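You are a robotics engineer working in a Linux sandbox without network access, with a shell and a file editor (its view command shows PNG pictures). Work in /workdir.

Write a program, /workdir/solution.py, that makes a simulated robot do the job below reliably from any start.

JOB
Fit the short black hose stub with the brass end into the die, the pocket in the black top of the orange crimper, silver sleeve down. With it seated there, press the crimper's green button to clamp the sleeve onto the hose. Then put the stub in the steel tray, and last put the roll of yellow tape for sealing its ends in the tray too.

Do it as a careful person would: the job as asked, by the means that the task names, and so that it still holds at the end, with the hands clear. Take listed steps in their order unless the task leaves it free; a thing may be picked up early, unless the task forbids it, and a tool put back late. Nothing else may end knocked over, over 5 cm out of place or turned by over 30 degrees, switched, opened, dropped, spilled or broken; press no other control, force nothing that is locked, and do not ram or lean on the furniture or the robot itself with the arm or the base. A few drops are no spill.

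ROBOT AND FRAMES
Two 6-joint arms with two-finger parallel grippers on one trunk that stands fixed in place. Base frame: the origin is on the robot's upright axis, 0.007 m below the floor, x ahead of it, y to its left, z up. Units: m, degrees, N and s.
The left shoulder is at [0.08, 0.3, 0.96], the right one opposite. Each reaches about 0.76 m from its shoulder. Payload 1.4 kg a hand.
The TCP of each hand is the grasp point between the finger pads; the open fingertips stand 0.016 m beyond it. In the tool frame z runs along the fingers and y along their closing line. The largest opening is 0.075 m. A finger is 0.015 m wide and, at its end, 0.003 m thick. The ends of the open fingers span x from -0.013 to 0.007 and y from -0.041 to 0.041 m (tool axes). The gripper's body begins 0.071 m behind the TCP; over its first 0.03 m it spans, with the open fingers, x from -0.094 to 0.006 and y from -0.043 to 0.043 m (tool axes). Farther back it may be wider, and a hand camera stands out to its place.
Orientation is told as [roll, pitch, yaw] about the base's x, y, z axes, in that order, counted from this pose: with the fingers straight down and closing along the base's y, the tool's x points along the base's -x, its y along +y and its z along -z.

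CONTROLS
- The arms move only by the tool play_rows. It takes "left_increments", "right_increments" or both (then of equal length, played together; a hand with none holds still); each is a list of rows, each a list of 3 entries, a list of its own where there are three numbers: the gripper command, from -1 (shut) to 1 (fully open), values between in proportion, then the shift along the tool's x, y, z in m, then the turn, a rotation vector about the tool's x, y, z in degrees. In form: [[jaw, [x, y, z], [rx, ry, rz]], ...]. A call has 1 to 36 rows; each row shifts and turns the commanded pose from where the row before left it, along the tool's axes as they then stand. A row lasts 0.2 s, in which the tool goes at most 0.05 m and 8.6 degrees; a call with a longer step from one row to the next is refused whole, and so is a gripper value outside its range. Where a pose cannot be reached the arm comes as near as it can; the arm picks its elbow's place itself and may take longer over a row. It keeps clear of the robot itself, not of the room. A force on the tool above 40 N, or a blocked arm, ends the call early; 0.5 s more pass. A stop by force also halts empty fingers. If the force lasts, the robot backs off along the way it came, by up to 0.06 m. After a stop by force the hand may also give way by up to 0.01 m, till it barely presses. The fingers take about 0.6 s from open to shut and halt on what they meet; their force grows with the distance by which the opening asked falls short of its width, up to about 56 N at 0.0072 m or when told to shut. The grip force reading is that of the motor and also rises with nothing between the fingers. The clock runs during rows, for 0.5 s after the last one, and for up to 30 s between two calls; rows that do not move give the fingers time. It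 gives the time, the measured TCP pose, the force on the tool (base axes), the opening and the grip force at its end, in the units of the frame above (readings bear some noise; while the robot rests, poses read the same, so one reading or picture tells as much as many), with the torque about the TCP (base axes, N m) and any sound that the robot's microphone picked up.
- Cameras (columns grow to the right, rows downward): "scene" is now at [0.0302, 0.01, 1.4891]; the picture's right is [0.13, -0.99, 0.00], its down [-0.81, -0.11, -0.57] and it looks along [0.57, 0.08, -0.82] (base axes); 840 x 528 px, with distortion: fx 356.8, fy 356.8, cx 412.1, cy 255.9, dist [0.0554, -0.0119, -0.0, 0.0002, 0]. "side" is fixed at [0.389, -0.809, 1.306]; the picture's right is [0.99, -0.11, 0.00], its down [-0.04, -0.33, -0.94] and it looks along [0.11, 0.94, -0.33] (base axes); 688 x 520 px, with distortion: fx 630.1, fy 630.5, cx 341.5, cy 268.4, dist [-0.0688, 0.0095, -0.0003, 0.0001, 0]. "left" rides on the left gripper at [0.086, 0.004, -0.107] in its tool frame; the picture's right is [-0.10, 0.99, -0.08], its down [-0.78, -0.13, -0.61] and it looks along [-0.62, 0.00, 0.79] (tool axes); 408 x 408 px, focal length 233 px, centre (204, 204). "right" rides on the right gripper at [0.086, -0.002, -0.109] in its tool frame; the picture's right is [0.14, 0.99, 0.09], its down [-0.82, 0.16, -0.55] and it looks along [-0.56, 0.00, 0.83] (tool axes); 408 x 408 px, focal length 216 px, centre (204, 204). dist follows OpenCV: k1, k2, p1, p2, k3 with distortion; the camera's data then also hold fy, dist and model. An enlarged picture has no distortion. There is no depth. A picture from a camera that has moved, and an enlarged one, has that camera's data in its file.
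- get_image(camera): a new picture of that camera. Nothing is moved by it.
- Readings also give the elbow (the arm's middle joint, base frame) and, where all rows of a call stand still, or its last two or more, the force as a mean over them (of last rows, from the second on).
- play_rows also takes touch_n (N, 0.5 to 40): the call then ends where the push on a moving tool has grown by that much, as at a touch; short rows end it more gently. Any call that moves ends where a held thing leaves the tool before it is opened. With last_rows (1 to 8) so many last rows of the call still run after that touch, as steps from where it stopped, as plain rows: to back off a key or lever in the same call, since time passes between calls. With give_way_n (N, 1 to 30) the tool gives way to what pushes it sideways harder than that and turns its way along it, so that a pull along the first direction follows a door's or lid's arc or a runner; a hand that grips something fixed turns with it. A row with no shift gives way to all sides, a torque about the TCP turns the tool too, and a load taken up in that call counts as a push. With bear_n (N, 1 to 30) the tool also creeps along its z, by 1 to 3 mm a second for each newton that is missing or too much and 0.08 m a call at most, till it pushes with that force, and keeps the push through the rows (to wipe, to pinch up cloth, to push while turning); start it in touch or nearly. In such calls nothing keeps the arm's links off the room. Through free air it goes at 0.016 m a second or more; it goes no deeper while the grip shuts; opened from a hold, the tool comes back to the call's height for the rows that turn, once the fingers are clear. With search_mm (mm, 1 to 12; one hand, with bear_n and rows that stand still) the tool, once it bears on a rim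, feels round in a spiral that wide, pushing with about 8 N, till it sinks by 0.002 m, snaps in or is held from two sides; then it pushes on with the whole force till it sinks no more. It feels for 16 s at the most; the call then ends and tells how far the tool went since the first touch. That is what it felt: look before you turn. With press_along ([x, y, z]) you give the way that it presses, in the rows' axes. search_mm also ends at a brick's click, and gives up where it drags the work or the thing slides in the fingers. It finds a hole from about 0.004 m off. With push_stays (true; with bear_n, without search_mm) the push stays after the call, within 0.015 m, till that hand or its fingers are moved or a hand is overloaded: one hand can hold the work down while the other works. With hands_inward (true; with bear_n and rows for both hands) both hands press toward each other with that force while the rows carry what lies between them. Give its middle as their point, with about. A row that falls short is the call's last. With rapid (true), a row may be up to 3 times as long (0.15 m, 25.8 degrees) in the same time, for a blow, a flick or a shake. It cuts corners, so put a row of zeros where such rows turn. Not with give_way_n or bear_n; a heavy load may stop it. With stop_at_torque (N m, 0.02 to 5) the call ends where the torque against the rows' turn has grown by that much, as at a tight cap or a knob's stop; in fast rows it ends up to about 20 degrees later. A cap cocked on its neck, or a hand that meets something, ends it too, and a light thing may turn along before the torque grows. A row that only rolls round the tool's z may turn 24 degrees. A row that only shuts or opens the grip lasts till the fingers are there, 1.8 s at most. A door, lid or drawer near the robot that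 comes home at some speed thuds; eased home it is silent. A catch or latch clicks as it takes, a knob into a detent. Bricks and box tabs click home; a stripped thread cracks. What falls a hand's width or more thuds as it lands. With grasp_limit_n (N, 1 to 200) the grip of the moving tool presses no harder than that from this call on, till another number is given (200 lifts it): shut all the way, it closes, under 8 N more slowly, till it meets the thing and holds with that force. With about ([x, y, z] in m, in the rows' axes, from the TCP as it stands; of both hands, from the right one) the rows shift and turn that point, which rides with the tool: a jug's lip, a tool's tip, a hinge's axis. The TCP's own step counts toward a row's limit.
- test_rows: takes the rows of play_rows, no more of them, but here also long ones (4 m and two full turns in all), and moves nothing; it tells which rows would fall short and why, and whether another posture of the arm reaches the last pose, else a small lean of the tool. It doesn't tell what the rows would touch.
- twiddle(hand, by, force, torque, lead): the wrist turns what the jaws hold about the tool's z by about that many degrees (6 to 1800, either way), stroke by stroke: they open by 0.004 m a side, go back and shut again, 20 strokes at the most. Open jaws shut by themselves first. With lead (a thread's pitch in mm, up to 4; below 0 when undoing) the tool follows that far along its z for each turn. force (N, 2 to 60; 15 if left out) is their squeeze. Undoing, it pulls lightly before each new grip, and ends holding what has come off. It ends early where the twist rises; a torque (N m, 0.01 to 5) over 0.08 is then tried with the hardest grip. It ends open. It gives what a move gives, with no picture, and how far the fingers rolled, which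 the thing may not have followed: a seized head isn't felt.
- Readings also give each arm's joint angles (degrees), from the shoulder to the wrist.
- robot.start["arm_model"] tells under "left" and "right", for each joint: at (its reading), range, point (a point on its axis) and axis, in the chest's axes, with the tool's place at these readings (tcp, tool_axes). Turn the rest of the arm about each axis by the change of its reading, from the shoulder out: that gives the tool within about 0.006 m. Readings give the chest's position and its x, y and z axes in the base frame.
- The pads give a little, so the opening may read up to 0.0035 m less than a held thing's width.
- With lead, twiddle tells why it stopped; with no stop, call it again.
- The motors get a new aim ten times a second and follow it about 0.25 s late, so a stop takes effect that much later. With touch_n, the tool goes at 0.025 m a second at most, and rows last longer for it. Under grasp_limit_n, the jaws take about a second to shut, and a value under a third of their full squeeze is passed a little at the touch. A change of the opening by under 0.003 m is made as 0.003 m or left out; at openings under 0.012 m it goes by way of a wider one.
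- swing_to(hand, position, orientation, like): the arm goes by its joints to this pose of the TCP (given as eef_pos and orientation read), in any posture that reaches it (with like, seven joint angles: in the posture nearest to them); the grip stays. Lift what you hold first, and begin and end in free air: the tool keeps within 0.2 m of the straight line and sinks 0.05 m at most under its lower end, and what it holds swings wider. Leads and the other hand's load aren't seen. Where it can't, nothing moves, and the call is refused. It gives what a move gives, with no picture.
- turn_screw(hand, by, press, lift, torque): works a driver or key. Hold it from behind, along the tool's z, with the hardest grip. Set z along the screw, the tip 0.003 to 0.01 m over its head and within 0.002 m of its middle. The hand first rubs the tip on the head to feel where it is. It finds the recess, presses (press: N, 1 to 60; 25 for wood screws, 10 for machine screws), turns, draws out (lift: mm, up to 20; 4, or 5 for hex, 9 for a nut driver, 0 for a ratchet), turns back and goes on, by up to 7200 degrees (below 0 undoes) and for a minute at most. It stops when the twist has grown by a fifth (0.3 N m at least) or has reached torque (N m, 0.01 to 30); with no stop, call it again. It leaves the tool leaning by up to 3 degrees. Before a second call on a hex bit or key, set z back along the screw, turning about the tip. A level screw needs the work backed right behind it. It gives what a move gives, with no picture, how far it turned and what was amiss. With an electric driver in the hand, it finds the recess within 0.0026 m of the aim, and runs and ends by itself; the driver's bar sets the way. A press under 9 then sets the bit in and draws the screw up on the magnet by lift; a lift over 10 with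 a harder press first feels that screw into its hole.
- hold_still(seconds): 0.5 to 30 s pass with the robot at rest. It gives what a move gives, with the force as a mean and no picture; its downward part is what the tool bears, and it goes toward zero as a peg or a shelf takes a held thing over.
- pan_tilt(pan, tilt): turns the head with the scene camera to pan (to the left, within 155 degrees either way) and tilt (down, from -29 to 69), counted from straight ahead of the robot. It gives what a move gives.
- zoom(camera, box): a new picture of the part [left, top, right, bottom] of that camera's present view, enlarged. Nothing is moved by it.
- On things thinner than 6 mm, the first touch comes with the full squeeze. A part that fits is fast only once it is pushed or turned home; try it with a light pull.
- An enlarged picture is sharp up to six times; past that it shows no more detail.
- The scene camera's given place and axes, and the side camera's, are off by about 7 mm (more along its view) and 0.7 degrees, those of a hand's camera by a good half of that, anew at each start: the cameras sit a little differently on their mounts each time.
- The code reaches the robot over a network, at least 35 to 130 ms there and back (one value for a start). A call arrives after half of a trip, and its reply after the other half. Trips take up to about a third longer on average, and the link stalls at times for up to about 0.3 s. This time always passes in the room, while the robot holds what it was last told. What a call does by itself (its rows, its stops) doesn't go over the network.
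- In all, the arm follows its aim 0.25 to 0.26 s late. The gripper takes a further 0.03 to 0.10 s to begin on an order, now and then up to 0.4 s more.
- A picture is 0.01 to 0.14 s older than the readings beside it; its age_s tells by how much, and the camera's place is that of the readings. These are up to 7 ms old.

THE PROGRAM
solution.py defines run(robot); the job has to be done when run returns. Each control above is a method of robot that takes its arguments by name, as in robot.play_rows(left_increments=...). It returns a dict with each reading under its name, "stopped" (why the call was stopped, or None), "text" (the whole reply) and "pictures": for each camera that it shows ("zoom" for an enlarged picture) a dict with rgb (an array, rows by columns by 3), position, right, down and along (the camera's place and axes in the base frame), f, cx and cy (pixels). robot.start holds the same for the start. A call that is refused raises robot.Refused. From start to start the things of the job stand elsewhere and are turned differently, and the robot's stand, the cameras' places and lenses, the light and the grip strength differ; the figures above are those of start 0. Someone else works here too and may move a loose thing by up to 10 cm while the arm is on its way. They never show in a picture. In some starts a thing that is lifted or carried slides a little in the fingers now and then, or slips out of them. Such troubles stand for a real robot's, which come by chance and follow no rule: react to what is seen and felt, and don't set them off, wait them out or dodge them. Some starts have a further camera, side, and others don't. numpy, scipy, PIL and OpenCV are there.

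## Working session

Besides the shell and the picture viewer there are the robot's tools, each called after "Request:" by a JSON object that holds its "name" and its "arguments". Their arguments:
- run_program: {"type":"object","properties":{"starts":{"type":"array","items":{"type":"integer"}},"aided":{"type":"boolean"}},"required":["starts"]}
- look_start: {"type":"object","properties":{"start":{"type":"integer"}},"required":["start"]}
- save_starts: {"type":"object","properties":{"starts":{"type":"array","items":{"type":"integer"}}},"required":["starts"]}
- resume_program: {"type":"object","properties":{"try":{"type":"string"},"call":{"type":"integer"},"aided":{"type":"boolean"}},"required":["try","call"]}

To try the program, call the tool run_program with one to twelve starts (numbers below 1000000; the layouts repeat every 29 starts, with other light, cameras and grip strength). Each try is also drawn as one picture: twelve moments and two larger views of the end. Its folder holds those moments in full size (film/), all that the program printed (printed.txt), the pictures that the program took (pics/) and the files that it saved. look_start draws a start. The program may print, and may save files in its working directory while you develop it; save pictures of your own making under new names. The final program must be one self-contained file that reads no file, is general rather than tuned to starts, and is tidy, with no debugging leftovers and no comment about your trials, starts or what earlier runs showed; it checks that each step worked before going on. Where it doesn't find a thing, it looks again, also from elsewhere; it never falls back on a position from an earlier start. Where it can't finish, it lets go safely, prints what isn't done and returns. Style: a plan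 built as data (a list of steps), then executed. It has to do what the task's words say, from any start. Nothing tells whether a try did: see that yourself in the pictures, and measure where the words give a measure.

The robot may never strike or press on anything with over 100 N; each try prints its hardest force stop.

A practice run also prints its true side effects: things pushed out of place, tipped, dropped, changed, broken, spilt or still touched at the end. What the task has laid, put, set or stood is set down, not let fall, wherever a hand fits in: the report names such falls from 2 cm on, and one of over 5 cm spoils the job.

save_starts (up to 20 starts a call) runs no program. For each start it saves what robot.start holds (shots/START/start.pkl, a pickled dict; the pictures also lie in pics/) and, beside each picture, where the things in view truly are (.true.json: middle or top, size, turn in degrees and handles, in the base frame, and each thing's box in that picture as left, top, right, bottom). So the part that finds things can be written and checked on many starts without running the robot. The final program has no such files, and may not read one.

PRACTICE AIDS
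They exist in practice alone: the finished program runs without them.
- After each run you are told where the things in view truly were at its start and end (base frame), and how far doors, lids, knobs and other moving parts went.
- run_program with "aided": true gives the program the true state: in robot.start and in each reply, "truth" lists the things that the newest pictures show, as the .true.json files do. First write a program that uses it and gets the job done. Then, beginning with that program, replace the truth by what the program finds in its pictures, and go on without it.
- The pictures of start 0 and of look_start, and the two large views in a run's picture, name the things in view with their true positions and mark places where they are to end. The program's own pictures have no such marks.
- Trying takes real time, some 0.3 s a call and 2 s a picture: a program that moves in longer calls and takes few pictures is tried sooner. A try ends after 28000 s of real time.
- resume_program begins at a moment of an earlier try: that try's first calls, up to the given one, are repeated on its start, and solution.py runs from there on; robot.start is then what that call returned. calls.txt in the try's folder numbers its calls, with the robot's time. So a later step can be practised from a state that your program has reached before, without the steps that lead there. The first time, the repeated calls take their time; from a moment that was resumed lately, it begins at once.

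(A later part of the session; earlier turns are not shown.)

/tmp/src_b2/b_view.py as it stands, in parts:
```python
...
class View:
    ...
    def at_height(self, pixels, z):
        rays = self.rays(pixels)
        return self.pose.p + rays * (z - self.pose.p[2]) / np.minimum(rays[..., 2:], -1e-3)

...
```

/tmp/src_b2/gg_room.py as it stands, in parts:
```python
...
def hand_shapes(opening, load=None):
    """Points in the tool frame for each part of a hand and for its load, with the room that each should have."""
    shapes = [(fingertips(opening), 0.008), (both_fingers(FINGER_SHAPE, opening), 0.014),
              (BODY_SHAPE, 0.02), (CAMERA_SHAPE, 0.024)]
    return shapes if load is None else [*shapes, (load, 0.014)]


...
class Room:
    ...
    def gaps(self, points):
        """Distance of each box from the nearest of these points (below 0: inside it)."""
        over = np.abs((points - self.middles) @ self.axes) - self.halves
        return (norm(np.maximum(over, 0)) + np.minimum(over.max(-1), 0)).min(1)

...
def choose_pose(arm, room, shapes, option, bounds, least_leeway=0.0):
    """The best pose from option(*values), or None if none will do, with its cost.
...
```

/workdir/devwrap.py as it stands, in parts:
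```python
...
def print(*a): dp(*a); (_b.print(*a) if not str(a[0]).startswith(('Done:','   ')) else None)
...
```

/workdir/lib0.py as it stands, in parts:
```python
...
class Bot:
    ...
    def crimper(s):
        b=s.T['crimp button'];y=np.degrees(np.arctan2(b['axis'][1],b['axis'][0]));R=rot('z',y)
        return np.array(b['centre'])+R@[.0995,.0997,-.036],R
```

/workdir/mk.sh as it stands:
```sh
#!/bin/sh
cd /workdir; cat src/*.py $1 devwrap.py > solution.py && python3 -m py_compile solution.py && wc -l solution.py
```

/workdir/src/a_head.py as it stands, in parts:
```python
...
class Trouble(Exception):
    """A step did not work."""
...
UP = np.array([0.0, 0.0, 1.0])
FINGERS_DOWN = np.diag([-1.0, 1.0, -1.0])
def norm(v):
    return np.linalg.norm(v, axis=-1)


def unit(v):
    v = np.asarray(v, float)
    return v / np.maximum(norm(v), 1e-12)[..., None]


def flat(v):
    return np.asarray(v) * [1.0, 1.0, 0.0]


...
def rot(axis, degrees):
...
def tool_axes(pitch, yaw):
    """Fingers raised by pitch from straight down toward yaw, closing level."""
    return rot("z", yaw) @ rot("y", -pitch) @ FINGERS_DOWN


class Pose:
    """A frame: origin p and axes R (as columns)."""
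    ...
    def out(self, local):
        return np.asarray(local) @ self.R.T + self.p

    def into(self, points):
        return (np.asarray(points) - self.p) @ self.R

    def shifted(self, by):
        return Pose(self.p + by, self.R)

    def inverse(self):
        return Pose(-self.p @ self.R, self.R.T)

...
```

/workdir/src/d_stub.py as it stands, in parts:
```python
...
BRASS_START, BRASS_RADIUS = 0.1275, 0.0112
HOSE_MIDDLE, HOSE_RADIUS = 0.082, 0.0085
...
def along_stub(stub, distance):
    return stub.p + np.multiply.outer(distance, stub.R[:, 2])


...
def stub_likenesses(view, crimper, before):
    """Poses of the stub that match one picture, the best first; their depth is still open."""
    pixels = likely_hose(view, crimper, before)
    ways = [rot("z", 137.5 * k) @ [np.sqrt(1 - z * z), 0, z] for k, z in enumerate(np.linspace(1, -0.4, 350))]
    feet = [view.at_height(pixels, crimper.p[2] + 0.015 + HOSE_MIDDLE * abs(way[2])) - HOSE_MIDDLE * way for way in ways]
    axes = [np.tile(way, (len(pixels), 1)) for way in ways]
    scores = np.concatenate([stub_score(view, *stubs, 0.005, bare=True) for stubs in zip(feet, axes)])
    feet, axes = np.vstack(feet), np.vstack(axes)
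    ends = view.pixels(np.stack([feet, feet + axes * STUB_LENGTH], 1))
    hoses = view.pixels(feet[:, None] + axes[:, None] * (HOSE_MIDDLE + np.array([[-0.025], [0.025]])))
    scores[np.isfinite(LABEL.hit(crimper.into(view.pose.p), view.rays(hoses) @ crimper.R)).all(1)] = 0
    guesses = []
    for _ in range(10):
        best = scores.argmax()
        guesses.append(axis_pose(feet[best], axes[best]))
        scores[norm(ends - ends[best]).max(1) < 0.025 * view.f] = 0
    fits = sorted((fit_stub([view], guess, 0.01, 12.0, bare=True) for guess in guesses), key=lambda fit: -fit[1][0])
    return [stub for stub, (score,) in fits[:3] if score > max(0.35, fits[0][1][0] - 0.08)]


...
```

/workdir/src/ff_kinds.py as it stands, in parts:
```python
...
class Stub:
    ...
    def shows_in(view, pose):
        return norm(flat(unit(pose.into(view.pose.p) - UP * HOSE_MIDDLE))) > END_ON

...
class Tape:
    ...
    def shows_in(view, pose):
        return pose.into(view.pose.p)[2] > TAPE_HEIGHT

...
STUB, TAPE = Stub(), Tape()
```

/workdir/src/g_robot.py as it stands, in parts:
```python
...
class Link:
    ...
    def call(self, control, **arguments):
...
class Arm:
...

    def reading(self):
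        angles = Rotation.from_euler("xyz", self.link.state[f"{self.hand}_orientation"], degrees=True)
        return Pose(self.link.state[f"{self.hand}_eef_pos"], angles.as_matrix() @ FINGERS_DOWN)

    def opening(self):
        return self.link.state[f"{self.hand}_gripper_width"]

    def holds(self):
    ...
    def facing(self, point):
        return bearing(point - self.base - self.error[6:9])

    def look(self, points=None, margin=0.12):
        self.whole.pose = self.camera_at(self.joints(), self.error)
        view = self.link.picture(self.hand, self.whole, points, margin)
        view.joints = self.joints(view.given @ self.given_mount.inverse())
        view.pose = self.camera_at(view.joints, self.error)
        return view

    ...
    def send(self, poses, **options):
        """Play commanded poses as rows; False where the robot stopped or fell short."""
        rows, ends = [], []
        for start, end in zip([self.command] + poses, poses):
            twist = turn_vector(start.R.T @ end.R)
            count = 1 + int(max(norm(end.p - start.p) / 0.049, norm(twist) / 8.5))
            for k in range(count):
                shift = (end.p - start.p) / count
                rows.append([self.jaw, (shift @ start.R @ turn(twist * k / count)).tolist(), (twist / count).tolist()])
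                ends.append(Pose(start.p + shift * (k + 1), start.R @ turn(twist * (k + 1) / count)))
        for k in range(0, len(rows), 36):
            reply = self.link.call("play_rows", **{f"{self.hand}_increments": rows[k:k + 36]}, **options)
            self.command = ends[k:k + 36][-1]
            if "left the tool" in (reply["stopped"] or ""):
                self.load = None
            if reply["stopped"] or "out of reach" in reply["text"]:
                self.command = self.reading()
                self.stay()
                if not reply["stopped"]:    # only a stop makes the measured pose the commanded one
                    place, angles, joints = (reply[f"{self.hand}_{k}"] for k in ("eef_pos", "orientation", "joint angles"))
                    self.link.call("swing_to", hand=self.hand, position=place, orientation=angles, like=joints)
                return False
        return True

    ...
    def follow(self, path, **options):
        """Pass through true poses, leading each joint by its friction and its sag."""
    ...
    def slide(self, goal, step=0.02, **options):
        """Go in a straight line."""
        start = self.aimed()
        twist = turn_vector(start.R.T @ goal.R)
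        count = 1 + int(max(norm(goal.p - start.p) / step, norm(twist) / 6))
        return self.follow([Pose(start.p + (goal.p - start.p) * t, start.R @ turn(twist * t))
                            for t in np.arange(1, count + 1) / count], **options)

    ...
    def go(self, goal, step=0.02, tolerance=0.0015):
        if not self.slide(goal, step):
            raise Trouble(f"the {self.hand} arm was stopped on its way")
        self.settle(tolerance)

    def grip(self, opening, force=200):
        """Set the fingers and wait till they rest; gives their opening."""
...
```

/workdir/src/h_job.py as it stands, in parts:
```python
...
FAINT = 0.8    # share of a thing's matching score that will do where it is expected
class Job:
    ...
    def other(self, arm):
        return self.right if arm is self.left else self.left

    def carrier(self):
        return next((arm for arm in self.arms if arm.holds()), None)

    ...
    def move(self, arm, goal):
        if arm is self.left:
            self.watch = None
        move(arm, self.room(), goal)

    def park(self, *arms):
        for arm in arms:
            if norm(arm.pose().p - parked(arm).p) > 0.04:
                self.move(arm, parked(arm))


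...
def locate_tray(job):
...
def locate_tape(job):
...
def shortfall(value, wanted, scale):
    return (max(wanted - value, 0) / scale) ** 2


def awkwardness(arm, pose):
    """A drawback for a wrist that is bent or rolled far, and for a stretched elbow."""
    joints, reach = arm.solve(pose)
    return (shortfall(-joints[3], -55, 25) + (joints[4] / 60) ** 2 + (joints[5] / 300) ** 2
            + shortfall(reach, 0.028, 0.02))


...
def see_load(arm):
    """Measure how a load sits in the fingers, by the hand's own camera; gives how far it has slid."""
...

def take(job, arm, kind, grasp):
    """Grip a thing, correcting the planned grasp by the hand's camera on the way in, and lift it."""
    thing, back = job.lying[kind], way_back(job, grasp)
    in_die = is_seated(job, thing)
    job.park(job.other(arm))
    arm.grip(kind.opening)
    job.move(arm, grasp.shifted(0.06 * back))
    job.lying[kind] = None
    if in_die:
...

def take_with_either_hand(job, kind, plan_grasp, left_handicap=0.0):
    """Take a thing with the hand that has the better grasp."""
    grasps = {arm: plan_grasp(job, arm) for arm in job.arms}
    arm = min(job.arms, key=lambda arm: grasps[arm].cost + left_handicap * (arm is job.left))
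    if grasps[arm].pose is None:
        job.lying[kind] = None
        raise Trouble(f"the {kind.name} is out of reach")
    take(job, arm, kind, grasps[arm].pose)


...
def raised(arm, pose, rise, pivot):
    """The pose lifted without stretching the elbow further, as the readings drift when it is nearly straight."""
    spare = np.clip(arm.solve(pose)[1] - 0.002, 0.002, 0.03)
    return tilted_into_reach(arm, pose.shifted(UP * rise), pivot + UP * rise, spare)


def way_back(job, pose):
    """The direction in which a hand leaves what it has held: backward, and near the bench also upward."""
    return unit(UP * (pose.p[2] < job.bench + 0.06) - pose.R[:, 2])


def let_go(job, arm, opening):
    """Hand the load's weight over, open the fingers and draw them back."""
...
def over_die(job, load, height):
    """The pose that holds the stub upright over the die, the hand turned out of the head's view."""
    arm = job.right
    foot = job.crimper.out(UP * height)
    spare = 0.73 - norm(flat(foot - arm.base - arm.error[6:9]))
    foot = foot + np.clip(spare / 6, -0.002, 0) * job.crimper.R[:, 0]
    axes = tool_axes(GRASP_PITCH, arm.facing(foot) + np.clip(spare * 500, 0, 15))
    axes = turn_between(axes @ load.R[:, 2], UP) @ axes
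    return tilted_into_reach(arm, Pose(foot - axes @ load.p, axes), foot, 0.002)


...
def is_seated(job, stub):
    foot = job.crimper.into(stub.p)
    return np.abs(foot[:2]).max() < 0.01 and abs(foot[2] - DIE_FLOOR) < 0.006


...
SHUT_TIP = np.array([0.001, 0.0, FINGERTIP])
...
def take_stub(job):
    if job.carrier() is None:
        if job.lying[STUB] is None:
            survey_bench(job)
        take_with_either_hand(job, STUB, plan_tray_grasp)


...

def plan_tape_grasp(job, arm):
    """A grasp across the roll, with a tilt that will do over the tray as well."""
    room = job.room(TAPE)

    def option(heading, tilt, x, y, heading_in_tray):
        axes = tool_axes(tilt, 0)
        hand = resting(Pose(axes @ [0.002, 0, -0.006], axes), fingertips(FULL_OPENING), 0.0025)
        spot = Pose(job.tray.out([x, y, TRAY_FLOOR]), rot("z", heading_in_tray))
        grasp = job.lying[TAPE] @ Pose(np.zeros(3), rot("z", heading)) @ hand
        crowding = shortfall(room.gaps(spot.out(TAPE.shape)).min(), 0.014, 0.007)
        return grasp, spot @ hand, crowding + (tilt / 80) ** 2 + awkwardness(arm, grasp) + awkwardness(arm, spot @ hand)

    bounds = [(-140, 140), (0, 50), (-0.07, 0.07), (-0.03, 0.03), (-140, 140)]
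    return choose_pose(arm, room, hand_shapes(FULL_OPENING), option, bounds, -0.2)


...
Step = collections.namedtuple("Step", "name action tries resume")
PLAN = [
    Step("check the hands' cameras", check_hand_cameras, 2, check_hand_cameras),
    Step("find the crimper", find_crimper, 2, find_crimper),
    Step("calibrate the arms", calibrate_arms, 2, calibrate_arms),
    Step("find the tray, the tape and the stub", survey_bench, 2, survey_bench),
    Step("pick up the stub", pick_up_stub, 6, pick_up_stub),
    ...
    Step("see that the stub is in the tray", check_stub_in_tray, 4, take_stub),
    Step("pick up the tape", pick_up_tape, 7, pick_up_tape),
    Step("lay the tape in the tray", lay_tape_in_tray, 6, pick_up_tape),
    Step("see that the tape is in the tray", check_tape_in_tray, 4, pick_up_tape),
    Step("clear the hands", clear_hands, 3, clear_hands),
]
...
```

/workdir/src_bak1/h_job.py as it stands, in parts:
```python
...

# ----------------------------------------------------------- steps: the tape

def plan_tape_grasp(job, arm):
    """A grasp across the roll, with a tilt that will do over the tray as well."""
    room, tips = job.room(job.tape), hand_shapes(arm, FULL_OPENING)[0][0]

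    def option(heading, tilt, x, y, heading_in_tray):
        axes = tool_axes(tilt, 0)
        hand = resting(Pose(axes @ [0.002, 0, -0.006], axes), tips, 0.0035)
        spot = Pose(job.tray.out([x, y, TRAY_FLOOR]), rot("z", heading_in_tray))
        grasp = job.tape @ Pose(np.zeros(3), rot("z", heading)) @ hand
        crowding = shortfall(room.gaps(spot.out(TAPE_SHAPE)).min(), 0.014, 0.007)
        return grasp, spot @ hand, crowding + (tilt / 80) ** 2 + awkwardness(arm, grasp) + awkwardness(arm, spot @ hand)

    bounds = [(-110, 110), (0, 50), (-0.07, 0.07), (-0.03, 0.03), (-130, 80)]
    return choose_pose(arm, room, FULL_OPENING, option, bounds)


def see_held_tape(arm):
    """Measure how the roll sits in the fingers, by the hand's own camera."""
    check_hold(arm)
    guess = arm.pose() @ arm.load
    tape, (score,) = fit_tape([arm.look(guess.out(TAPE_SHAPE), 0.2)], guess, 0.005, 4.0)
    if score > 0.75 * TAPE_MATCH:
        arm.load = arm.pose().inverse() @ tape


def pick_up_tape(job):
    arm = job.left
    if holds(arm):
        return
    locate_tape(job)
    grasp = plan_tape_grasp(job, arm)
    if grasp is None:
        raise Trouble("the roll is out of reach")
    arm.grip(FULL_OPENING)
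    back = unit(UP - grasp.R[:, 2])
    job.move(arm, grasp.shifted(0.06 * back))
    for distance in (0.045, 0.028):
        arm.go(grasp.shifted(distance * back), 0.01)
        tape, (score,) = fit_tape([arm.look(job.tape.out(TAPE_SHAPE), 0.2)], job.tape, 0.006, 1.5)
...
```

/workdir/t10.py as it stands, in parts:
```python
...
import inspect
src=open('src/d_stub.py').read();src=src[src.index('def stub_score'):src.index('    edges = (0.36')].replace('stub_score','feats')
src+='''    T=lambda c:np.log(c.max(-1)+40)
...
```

```bash
cd /workdir && cat ed.py && rm -rf src_bak2 && cp -r src src_bak2 && cat > p8.py <<'EOF'
def rep(f,a,b):
    s=open(f).read();assert s.count(a)==1,(f,a,s.count(a));open(f,'w').write(s.replace(a,b))
J='src/h_job.py'
s=open(J).read()
i=s.index('def take(job, arm, kind, grasp):');j=s.index('def take_with_either_hand')
s=s[:i]+'''def close_in(job, arm, kind, goal, opening):
    """Go to a pose planned at a thing, guided by the hand's camera; gives both poses as the arm has found them."""
    thing, back = job.lying[kind], way_back(job, goal)
    in_die = is_seated(job, thing)
    job.park(job.other(arm))
    arm.grip(opening)
    job.move(arm, goal.shifted(0.06 * back))
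    job.lying[kind] = None
    if in_die:
        goal, thing = goal.shifted(arm.offset_at_die), thing.shifted(arm.offset_at_die)
    for distance in (0.045, kind.near, kind.near):
        arm.go(goal.shifted(distance * back), 0.01, 0.004)
        view = arm.look(thing.out(kind.shape), 0.2)
        if not kind.shows_in(view, thing):
            continue
        seen, (score,) = kind.fit([view], thing, 0.006, 0.5 if in_die else 2.0)
        shift = seen.out(thing.into(goal.p)) - goal.p
        if in_die:    # with the sleeve hidden, the picture does not tell the distance
            ray = unit(along_stub(seen, BRASS_START) - view.pose.p)
            shift -= ray * (shift @ ray)
        if score < FAINT * kind.match or norm(shift) > 0.025:
            arm.slide(goal.shifted(0.06 * back))
            raise Trouble(f"the {kind.name} is no longer where it was")
        goal, thing = goal.shifted(shift), thing.shifted(shift)
        arm.go(goal.shifted(distance * back), 0.01, 0.003)
        if distance == kind.near and norm(shift) < 0.007:
            break
    arm.slide(goal, 0.006)
    return goal, thing


def take(job, arm, kind, grasp):
    """Grip a thing and lift it."""
    grasp, thing = close_in(job, arm, kind, grasp, kind.opening)
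    if not kind.gripped[0] < arm.grip(0, kind.force) < kind.gripped[1]:
        let_go(job, arm, kind.opening)
        raise Trouble(f"the fingers missed the {kind.name}")
    arm.kind, arm.load = kind, arm.pose().inverse() @ thing
    arm.follow([raised(arm, grasp, rise, thing.p) for rise in np.arange(0.01, 0.071, 0.01)])
    see_load(arm)


'''+s[j:]
open(J,'w').write(s)
rep(J,'''def plan_tape_grasp(job, arm):''','''# ----------------------------------------------------------- steps: the tape

TAPE_REACH = 0.645    # farther out, a grasp across the roll would bring the hand's camera down to the bench


def draw_tape_nearer(job, arm):
    """Hook the shut fingertips into the roll's bore and slide it toward the arm."""
    room, tape = job.room(TAPE), job.lying[TAPE]
    length = arm.distance_to(tape.p) - TAPE_REACH + 0.045

    def option(pitch, yaw, roll):
        axes = tool_axes(pitch, arm.facing(tape.p) + yaw) @ rot("z", roll)
        ahead = unit(flat(axes[:, 2]))
        pose = Pose(tape.p + 0.008 * UP + 0.004 * ahead - axes @ SHUT_TIP, axes)
        crowding = shortfall(room.gaps(tape.out(TAPE.shape) - length * ahead).min(), 0.03, 0.015)
        return pose, pose.shifted(-length * ahead), crowding + (pitch / 60) ** 2 + awkwardness(arm, pose)

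    hook = choose_pose(arm, room, hand_shapes(0.0), option, [(20, 62), (-35, 35), (-110, 110)]).pose
    if hook is None:
        raise Trouble("the roll is out of reach")
    hook, _ = close_in(job, arm, TAPE, hook, 0.0)
    arm.slide(hook.shifted(-length * unit(flat(hook.R[:, 2]))), 0.006)
    let_go(job, arm, 0.0)


def bring_tape_in_reach(job):
    if job.carrier() is not None:
        return
    locate_tray(job)
    for _ in range(3):
        locate_tape(job)
        place = job.lying[TAPE].p
        arm = min(job.arms, key=lambda arm: arm.distance_to(place))
        if arm.distance_to(place) < TAPE_REACH:
            return
        draw_tape_nearer(job, arm)
    raise Trouble("the roll does not come nearer")


def plan_tape_grasp(job, arm):''')
rep(J,'''    if job.carrier() is None:
        locate_tray(job)
        locate_tape(job)
        take_with_either_hand(job, TAPE''','''    if job.carrier() is None:
        take_with_either_hand(job, TAPE''')
rep(J,'''    Step("pick up the tape", pick_up_tape, 7, pick_up_tape),
    Step("lay the tape in the tray", lay_tape_in_tray, 6, pick_up_tape),
    Step("see that the tape is in the tray", check_tape_in_tray, 4, pick_up_tape),
''','''    Step("find the tape and bring it in reach", bring_tape_in_reach, 3, bring_tape_in_reach),
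    Step("pick up the tape", pick_up_tape, 7, bring_tape_in_reach),
    Step("lay the tape in the tray", lay_tape_in_tray, 6, bring_tape_in_reach),
    Step("see that the tape is in the tray", check_tape_in_tray, 4, bring_tape_in_reach),
''')
rep(J,"spare = 0.73 - norm(flat(foot - arm.base - arm.error[6:9]))","spare = 0.73 - arm.distance_to(foot)")
rep('src/g_robot.py','''    def look(self, points=None, margin=0.12):''','''    def distance_to(self, point):
        return norm(flat(point - self.base - self.error[6:9]))

    def look(self, points=None, margin=0.12):''')
rep('src/g_robot.py','''                    place, angles, joints = (reply[f"{self.hand}_{k}"] for k in ("eef_pos", "orientation", "joint angles"))
                    self.link.call("swing_to", hand=self.hand, position=place, orientation=angles, like=joints)
''','''                    self.link.call("swing_to", hand=self.hand, position=self.read("eef_pos"),
                                   orientation=self.read("orientation"), like=self.read("joint angles"))
''')
rep('src/g_robot.py','''    def reading(self):
        angles = Rotation.from_euler("xyz", self.link.state[f"{self.hand}_orientation"], degrees=True)
        return Pose(self.link.state[f"{self.hand}_eef_pos"], angles.as_matrix() @ FINGERS_DOWN)

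    def opening(self):
        return self.link.state[f"{self.hand}_gripper_width"]
''','''    def read(self, name):
        return self.link.state[f"{self.hand}_{name}"]

    def reading(self):
        angles = Rotation.from_euler("xyz", self.read("orientation"), degrees=True)
        return Pose(self.read("eef_pos"), angles.as_matrix() @ FINGERS_DOWN)

    def opening(self):
        return self.read("gripper_width")
''')
rep('src/d_stub.py','''    feet = [view.at_height(pixels, crimper.p[2] + 0.015 + HOSE_MIDDLE * abs(way[2])) - HOSE_MIDDLE * way for way in ways]
''','''    feet = [view.at_height(pixels, crimper.p[2] + 0.015 + HOSE_MIDDLE * abs(way[2])) - HOSE_MIDDLE * way
            for way in ways]
''')
EOF
python3 p8.py && ./mk.sh && awk 'length>120{print FILENAME": "FNR}' src/*.py
```

```text
import glob
def rep(old,new,n=1):
    hits=[f for f in sorted(glob.glob('/workdir/src/*.py')) if old in open(f).read()]
    assert len(hits)==1,(len(hits),old)
    s=open(hits[0]).read();assert n==0 or s.count(old)==n,(s.count(old),old)
    open(hits[0],'w').write(s.replace(old,new))
def repdef(name,new):
    """replace a top-level def/class"""
    import re
    for f in sorted(glob.glob('/workdir/src/*.py')):
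        s=open(f).read();m=re.search(r'^(def|class) '+name+r'\b.*?(?=^\n\n\S|\Z)',s,re.S|re.M)
        if m:
            new=new.strip('\n')
            s=s[:m.start()]+new+'\n'+s[m.end():] if new else s[:m.start()]+s[m.end():].lstrip('\n')
            open(f,'w').write(s.rstrip('\n')+'\n');return
    raise KeyError(name)
2145 solution.py
```

Request:
{"name": "run_program", "arguments": {"starts": [126]}}

```text
start 126: the program ran to its end; ended at 243 s after 150 calls; force stops 0; side effects: none; picture: runs/030_start126/film.png
truly, at the start (base frame, m): hydraulic hose stub middle [0.549, -0.117, 0.969], turned -84.0 degrees; crimp button middle [0.672, -0.28, 0.924], slid to -0.0 (shut 0.0, open 0.004); parts tray middle [0.56, 0.088, 0.905], turned -82.0 degrees; electrical tape roll middle [0.672, 0.335, 0.897], turned 131.0 degrees; crimper jaw middle [0.777, -0.225, 0.967], slid to 0.0 (shut 0.0, open 0.018); rusty brake rotor middle [0.629, -0.659, 0.906], turned 33.0 degrees
truly, at the end (base frame, m): hydraulic hose stub middle [0.556, 0.062, 0.903], turned -157.0 degrees; crimp button middle [0.672, -0.28, 0.924], slid to -0.0 (shut 0.0, open 0.004); parts tray middle [0.562, 0.085, 0.905], turned -82.0 degrees; electrical tape roll middle [0.572, 0.155, 0.901], turned 131.0 degrees
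truly, parts that move: crimp button slides from 0 (shut) to 4 (open) mm: -0 at the start, -0 to 4 on the way, -0 at the end; crimper jaw slides from 0 (shut) to 18 (open) mm: 0 at the start, 0 to 14.2 on the way, 0.7 at the end; drill chuck turns from 0 (shut) to 360 (open) degrees: 0 at the start, 0 to 0 on the way, 0 at the end; drill quill slides from 0 (shut) to 85 (open) mm: -0 at the start, -0 to -0 on the way, -0 at the end; drill press switch turns from 0 (shut) to 90 (open) degrees: 0 at the start, 0 to 0 on the way, 0 at the end
calls 150 time 241.2
```

```bash
cd /workdir && tail -32 runs/030_start126/dev.txt | cut -c1-190; echo; grep -n -A14 "Done: see that the stub is in the tray" runs/029_start126/dev.txt | cut -c1-190; cat e10.py
```

```text
Done: see that the stub is in the tray.
   [117] find_tray 1.0s score 0.6200000047683716 at [547.9  93.1 884.4] err [nan nan nan] yaw 100/None
   [118] find_tape 0.3s score 0.6200000047683716 at [661.9 344.2 884.5] err [nan nan nan] yaw -0/None
   [119] fit_tape 0.1s score [0.8] at [661.6 343.8 884.4] err [nan nan nan] yaw -0/None
Done: find the tape and bring it in reach.
   [119] choose_pose 14.6s left pitch 40 q [  1.3  54.9  47.2  39.5  12.7 -17.1] reach 21 leeway [0.8 0.8 0.9] cost 7.8
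   [119] choose_pose 4.0s None cost inf
   [123] fit_tape 0.1s score [0.8] at [667.6 343.  887.1] err [nan nan nan] yaw 0/None
   [127] fit_tape 0.1s score [0.8] at [667.9 343.9 887.3] err [nan nan nan] yaw 0/None
   [131] grip 0.0618 lag [-1.9 -0.1 -1.4]
   [133] fit_tape 0.1s score [0.7] at [668.3 345.7 953.5] err [nan nan nan] yaw 0/None
   [133] fit_tape 0.0s score [0.7] at [668.5 345.9 953.5] err [nan nan nan] yaw 0/None
   [133] slid 1.8 mid [-0.3 -0.5  9.9] axis [-64.5  -0.3 -76.4] open 0.0618
Done: pick up the tape.
   [133] choose_pose 2.3s left pitch 40 q [-21.7  39.7  71.8  39.1  26.3 -35.1] reach 64 leeway [0.6 0.7 0.7] cost 1.0
   [137] fit_tape 0.1s score [0.7] at [563.  162.8 936.2] err [nan nan nan] yaw -1/None
   [137] fit_tape 0.0s score [0.7] at [562.9 162.9 936.1] err [nan nan nan] yaw -1/None
   [137] slid 0.9 mid [-0.1 -0.  10.4] axis [-64.1  -0.1 -76.8] open 0.0618
   [139] fit_tape 0.1s score [0.3] at [556.7 164.9 935.8] err [nan nan nan] yaw -1/None
   [143] fit_tape 0.1s score [0.6] at [567.4 164.2 891.5] err [nan nan nan] yaw -1/None
   [143] fit_tape 0.0s score [0.6] at [567.2 164.1 891.5] err [nan nan nan] yaw -1/None
   [143] slid 2.2 mid [-1.7  0.5 11.8] axis [-64.1  -0.3 -76.8] open 0.0618
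     offset [0. 0. 0.] q2 72
   [143] let_go lag [ 0.7 -0.3  6.7] F [0.8, -0.4, 2.7] true height nan tilt None
     moved [nan nan nan]
Done: lay the tape in the tray.
   [148] find_tray 1.0s score 0.6000000238418579 at [549.3  90.7 884.4] err [nan nan nan] yaw 98/None
   [149] find_tape 0.2s score 0.5899999737739563 at [567.6 164.4 884.5] err [nan nan nan] yaw 0/None
   [150] fit_tape 0.1s score [0.7] at [566.2 163.5 884.4] err [nan nan nan] yaw -0/None
Done: see that the tape is in the tray.
Done: clear the hands.
calls 150 time 241.2

79:Done: see that the stub is in the tray.
80-   [119] find_tray 0.9s score 0.6100000143051147 at [547.8  93.1 884.3] err [nan nan nan] yaw 100/None
81-   [120] find_tape 0.2s score 0.6200000047683716 at [661.6 344.5 884.4] err [nan nan nan] yaw -0/None
82-   [121] fit_tape 0.1s score [0.8] at [661.9 343.8 883.9] err [nan nan nan] yaw -0/None
83-   [121] choose_pose 12.7s left pitch 40 q [  1.3  55.6  45.8  40.5  13.3 -18.4] reach 20 leeway [0.8 0.8 0.8] cost 7.6
84-   [121] choose_pose 4.3s None cost inf
85-   [125] fit_tape 0.1s score [0.1] at [666.2 344.5 901.6] err [nan nan nan] yaw -0/None
86-Could not pick up the tape: the roll is no longer where it was.
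87-   [128] find_tray 0.9s score 0.6200000047683716 at [547.8  93.1 884.3] err [nan nan nan] yaw 100/None
88-   [129] find_tape 0.2s score 0.6100000143051147 at [738.9 319.6 884.4] err [nan nan nan] yaw 0/None
89-   [130] fit_tape 0.1s score [0.8] at [738.9 319.3 884.2] err [nan nan nan] yaw -0/None
90-   [130] choose_pose 12.0s None cost inf
91-   [130] choose_pose 4.2s None cost inf
92-Could not pick up the tape: the roll is out of reach.
93-   [131] find_tray 0.9s score 0.6100000143051147 at [547.8  93.1 884.3] err [nan nan nan] yaw 100/None

# practice only: lets go on purpose to exercise the recovery
import sys as _sys
class X: plan=None
_see0=see_load
def see_load(arm):
    job=D.job
    if X.plan is None:
        rng=np.random.default_rng(int(abs(job.link.robot.start['pictures']['scene']['position'][0])*1e6)+SALT);X.plan=list(rng.choice(DROPS));print('   PLAN',X.plan)
    f=_sys._getframe(2).f_code.co_name;crimped=STUB.sleeve_radius==CRIMPED_RADIUS
    tag={('take',0):'A',('take',1):'C',('hover_over',1):'D'}.get((f,crimped)) if arm.kind is STUB else {'take':'T','hover_over':'U'}.get(f)
    if f=='seat_stub' and norm(flat(arm.pose().p-job.crimper.p))<.06: tag='B'
    if X.plan and tag==X.plan[0]:
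        X.plan.pop(0);print('   STAGE',tag);arm.grip(.04 if arm.kind is STUB else .075);arm.load=None;arm.slide(arm.aimed().shifted(UP*.01))
    return _see0(arm)
_loc0=locate_stub
def locate_stub(job):
    _loc0(job);print('   LIES',job.crimper.into(stub_ends(job.lying[STUB])).ravel()*1e3);print('   FOUND%.0f'%(norm(along_stub(job.lying[STUB],.075)-W(NSTUB))*1e3))
DROPS=['AAAAC','AAACC'];SALT=1
```

```bash
cd /workdir && cat > e12.py <<'EOF'

# practice only: pushes the roll far out to exercise the recovery
def stage_far(job):
    arm=job.left;locate_tape(job);room,tape=job.room(TAPE),job.lying[TAPE]
    rng=np.random.default_rng(int(abs(job.link.robot.start['pictures']['scene']['position'][0])*1e6))
    length=min(rng.uniform(.68,.735)-arm.distance_to(tape.p),.13)+.012
    def option(pitch,yaw,roll):
        axes=tool_axes(pitch,arm.facing(tape.p)+yaw)@rot("z",roll);ahead=unit(flat(axes[:,2]))
        pose=Pose(tape.p+0.008*UP+0.004*ahead-axes@SHUT_TIP,axes)
        return pose,pose.shifted(length*ahead),(pitch/60)**2+awkwardness(arm,pose)
    hook=choose_pose(arm,room,hand_shapes(0.0),option,[(20,62),(-12,-8),(-110,110)]).pose
    hook,_=close_in(job,arm,TAPE,hook,0.0)
    arm.slide(hook.shifted(length*unit(flat(hook.R[:,2]))),0.006);let_go(job,arm,0.0);print('   STAGED')
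PLAN.insert(13,Step('stage',stage_far,3,stage_far))
EOF
./mk.sh e12.py
```

```text
2159 solution.py
```

Request:
{"name": "run_program", "arguments": {"starts": [155,184,213,242,157], "aided": true}}

```text
start 155: the program ran to its end; ended at 278 s after 189 calls; force stops 1, the hardest at 40 N; side effects: none; picture: runs/031_start155/film.png
truly, at the start (base frame, m): hydraulic hose stub middle [0.549, -0.117, 0.969], turned -84.0 degrees; crimper die top [0.781, -0.19, 0.948], turned -95.0 degrees; crimp button middle [0.672, -0.28, 0.924], slid to -0.0 (shut 0.0, open 0.004); parts tray middle [0.56, 0.088, 0.905], turned -82.0 degrees; electrical tape roll middle [0.672, 0.335, 0.897], turned 131.0 degrees; crimper jaw middle [0.777, -0.225, 0.967], slid to 0.0 (shut 0.0, open 0.018); rusty brake rotor middle [0.629, -0.659, 0.906], turned 33.0 degrees
truly, at the end (base frame, m): hydraulic hose stub middle [0.559, 0.066, 0.903], turned -154.0 degrees; crimper die top [0.781, -0.19, 0.948], turned -95.0 degrees; crimp button middle [0.672, -0.28, 0.924], slid to -0.0 (shut 0.0, open 0.004); parts tray middle [0.56, 0.088, 0.905], turned -82.0 degrees; electrical tape roll middle [0.588, 0.153, 0.901], turned 131.0 degrees
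truly, parts that move: crimp button slides from 0 (shut) to 4 (open) mm: -0 at the start, -0 to 4 on the way, -0 at the end; crimper jaw slides from 0 (shut) to 18 (open) mm: 0 at the start, 0 to 14.2 on the way, 0.7 at the end; drill chuck turns from 0 (shut) to 360 (open) degrees: 0 at the start, 0 to 0 on the way, 0 at the end; drill quill slides from 0 (shut) to 85 (open) mm: -0 at the start, -0 to -0 on the way, -0 at the end; drill press switch turns from 0 (shut) to 90 (open) degrees: 0 at the start, 0 to 0 on the way, 0 at the end
calls 189 time 276.9

start 184: the program ran to its end; ended at 283 s after 192 calls; force stops 1, the hardest at 40 N; side effects: none; picture: runs/031_start184/film.png
truly, at the start (base frame, m): hydraulic hose stub middle [0.549, -0.117, 0.969], turned -84.0 degrees; crimp button middle [0.672, -0.28, 0.924], slid to -0.0 (shut 0.0, open 0.004); parts tray middle [0.56, 0.088, 0.905], turned -82.0 degrees; electrical tape roll middle [0.672, 0.335, 0.897], turned 131.0 degrees; crimper jaw middle [0.777, -0.225, 0.967], slid to 0.0 (shut 0.0, open 0.018); rusty brake rotor middle [0.629, -0.659, 0.906], turned 33.0 degrees
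truly, at the end (base frame, m): hydraulic hose stub middle [0.556, 0.065, 0.903], turned -155.0 degrees; crimp button middle [0.672, -0.28, 0.924], slid to -0.0 (shut 0.0, open 0.004); parts tray middle [0.558, 0.087, 0.905], turned -82.0 degrees; electrical tape roll middle [0.592, 0.145, 0.901], turned 122.0 degrees
truly, parts that move: crimp button slides from 0 (shut) to 4 (open) mm: -0 at the start, -0 to 4 on the way, -0 at the end; crimper jaw slides from 0 (shut) to 18 (open) mm: 0 at the start, 0 to 14.1 on the way, 0.7 at the end; drill chuck turns from 0 (shut) to 360 (open) degrees: 0 at the start, 0 to 0 on the way, 0 at the end; drill quill slides from 0 (shut) to 85 (open) mm: -0 at the start, -0 to -0 on the way, -0 at the end; drill press switch turns from 0 (shut) to 90 (open) degrees: 0 at the start, 0 to 0 on the way, 0 at the end
calls 192 time 281.9

start 213: the program ran to its end; ended at 292 s after 193 calls; force stops 0; side effects: none; picture: runs/031_start213/film.png
truly, at the start (base frame, m): hydraulic hose stub middle [0.549, -0.117, 0.969], turned -84.0 degrees; crimper die top [0.781, -0.19, 0.948], turned -95.0 degrees; crimp button middle [0.672, -0.28, 0.924], slid to -0.0 (shut 0.0, open 0.004); parts tray middle [0.56, 0.088, 0.905], turned -82.0 degrees; electrical tape roll middle [0.672, 0.335, 0.897], turned 131.0 degrees; crimper jaw middle [0.777, -0.225, 0.967], slid to 0.0 (shut 0.0, open 0.018); rusty brake rotor middle [0.629, -0.659, 0.906], turned 33.0 degrees
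truly, at the end (base frame, m): hydraulic hose stub middle [0.576, 0.074, 0.903], turned -129.0 degrees; crimper die top [0.781, -0.19, 0.948], turned -95.0 degrees; crimp button middle [0.672, -0.28, 0.924], slid to -0.0 (shut 0.0, open 0.004); parts tray middle [0.56, 0.087, 0.905], turned -82.0 degrees; electrical tape roll middle [0.543, 0.023, 0.901], turned 148.0 degrees
truly, parts that move: crimp button slides from 0 (shut) to 4 (open) mm: -0 at the start, -0 to 4 on the way, -0 at the end; crimper jaw slides from 0 (shut) to 18 (open) mm: 0 at the start, 0 to 14.1 on the way, 0.7 at the end; drill chuck turns from 0 (shut) to 360 (open) degrees: 0 at the start, 0 to 0 on the way, 0 at the end; drill quill slides from 0 (shut) to 85 (open) mm: -0 at the start, -0 to -0 on the way, -0 at the end
calls 193 time 290.7

start 242: the program ran to its end; ended at 511 s after 328 calls; force stops 0; side effects: tape roll is still touched; picture: runs/031_start242/film.png
truly, at the start (base frame, m): hydraulic hose stub middle [0.549, -0.117, 0.969], turned -84.0 degrees; crimp button middle [0.672, -0.28, 0.924], slid to -0.0 (shut 0.0, open 0.004); parts tray middle [0.56, 0.088, 0.905], turned -82.0 degrees; electrical tape roll middle [0.672, 0.335, 0.897], turned 131.0 degrees; crimper jaw middle [0.777, -0.225, 0.967], slid to 0.0 (shut 0.0, open 0.018); rusty brake rotor middle [0.629, -0.659, 0.906], turned 33.0 degrees
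truly, at the end (base frame, m): hydraulic hose stub middle [0.555, 0.07, 0.903], turned -155.0 degrees; crimp button middle [0.672, -0.28, 0.924], slid to -0.0 (shut 0.0, open 0.004); parts tray middle [0.56, 0.088, 0.905], turned -82.0 degrees; electrical tape roll middle [0.633, 0.171, 0.966], turned 102.0 degrees; wheel spacer middle [0.882, 0.269, 0.896], turned 141.0 degrees; heater hose middle [0.993, 0.107, 0.896]; wheel spacer middle [0.994, 0.306, 0.896], turned 123.0 degrees; crimper jaw middle [0.777, -0.224, 0.967], slid to 0.0007 (shut 0.0, open 0.018); drill chuck middle [0.787, 0.512, 1.18], turned to 0.0 degrees (shut 0.0, open 360.0)
truly, parts that move: crimp button slides from 0 (shut) to 4 (open) mm: -0 at the start, -0 to 4 on the way, -0 at the end; crimper jaw slides from 0 (shut) to 18 (open) mm: 0 at the start, 0 to 14.1 on the way, 0.7 at the end; drill chuck turns from 0 (shut) to 360 (open) degrees: 0 at the start, 0 to 0 on the way, 0 at the end; drill quill slides from 0 (shut) to 85 (open) mm: -0 at the start, -0 to -0 on the way, -0 at the end; drill press switch turns from 0 (shut) to 90 (open) degrees: 0 at the start, 0 to 0 on the way, 0 at the end
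Could not see that the tape is in the tray: the roll is not in the tray.
Could not pick up the tape: the roll slipped out of the fingers.
Could not lay the tape in the tray: the roll came down on something.
Could not lay the tape in the tray: the roll came down on something.
Could not lay the tape in the tray: the roll came down on something.
Could not lay the tape in the tray: the roll came down on something.
Could not lay the tape in the tray: the roll came down on something.
Could not lay the tape in the tray: the roll came down on something.
Not done: lay the tape in the tray; see that the tape is in the tray; clear the hands.
Could not clear the hands: the roll came down on something.
Could not clear the hands: the roll came down on something.
Could not clear the hands: the roll came down on something.
calls 328 time 510.6

start 157: the program ran to its end; ended at 284 s after 175 calls; force stops 0; side effects: none; picture: runs/031_start157/film.png
truly, at the start (base frame, m): hydraulic hose stub middle [0.466, -0.06, 0.969], turned -95.0 degrees; crimp button middle [0.588, -0.229, 0.924], slid to -0.0 (shut 0.0, open 0.004); parts tray middle [0.526, 0.207, 0.906], turned 165.0 degrees; electrical tape roll middle [0.581, 0.385, 0.898], turned -24.0 degrees; rusty brake rotor middle [0.514, -0.635, 0.906], turned 130.0 degrees; crimper jaw middle [0.693, -0.173, 0.967], slid to 0.0 (shut 0.0, open 0.018); wheel spacer middle [0.74, 0.31, 0.896], turned 36.0 degrees
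truly, at the end (base frame, m): hydraulic hose stub middle [0.499, 0.202, 0.904], turned 61.0 degrees; crimp button middle [0.588, -0.229, 0.924], slid to -0.0 (shut 0.0, open 0.004); parts tray middle [0.526, 0.207, 0.906], turned 165.0 degrees; electrical tape roll middle [0.586, 0.218, 0.902], turned 27.0 degrees; rusty brake rotor middle [0.514, -0.635, 0.906], turned 130.0 degrees
truly, parts that move: crimp button slides from 0 (shut) to 4 (open) mm: -0 at the start, -0 to 4 on the way, -0 at the end; crimper jaw slides from 0 (shut) to 18 (open) mm: 0 at the start, 0 to 13.4 on the way, 0.7 at the end; drill chuck turns from 0 (shut) to 360 (open) degrees: 0 at the start, 0 to 0 on the way, 0 at the end; drill press switch turns from 0 (shut) to 90 (open) degrees: 0 at the start, 0 to 0 on the way, 0 at the end; drill quill slides from 0 (shut) to 85 (open) mm: -0 at the start, -0 to -0 on the way, -0 at the end
Could not stage: the roll is no longer where it was.
calls 175 time 282.6
```

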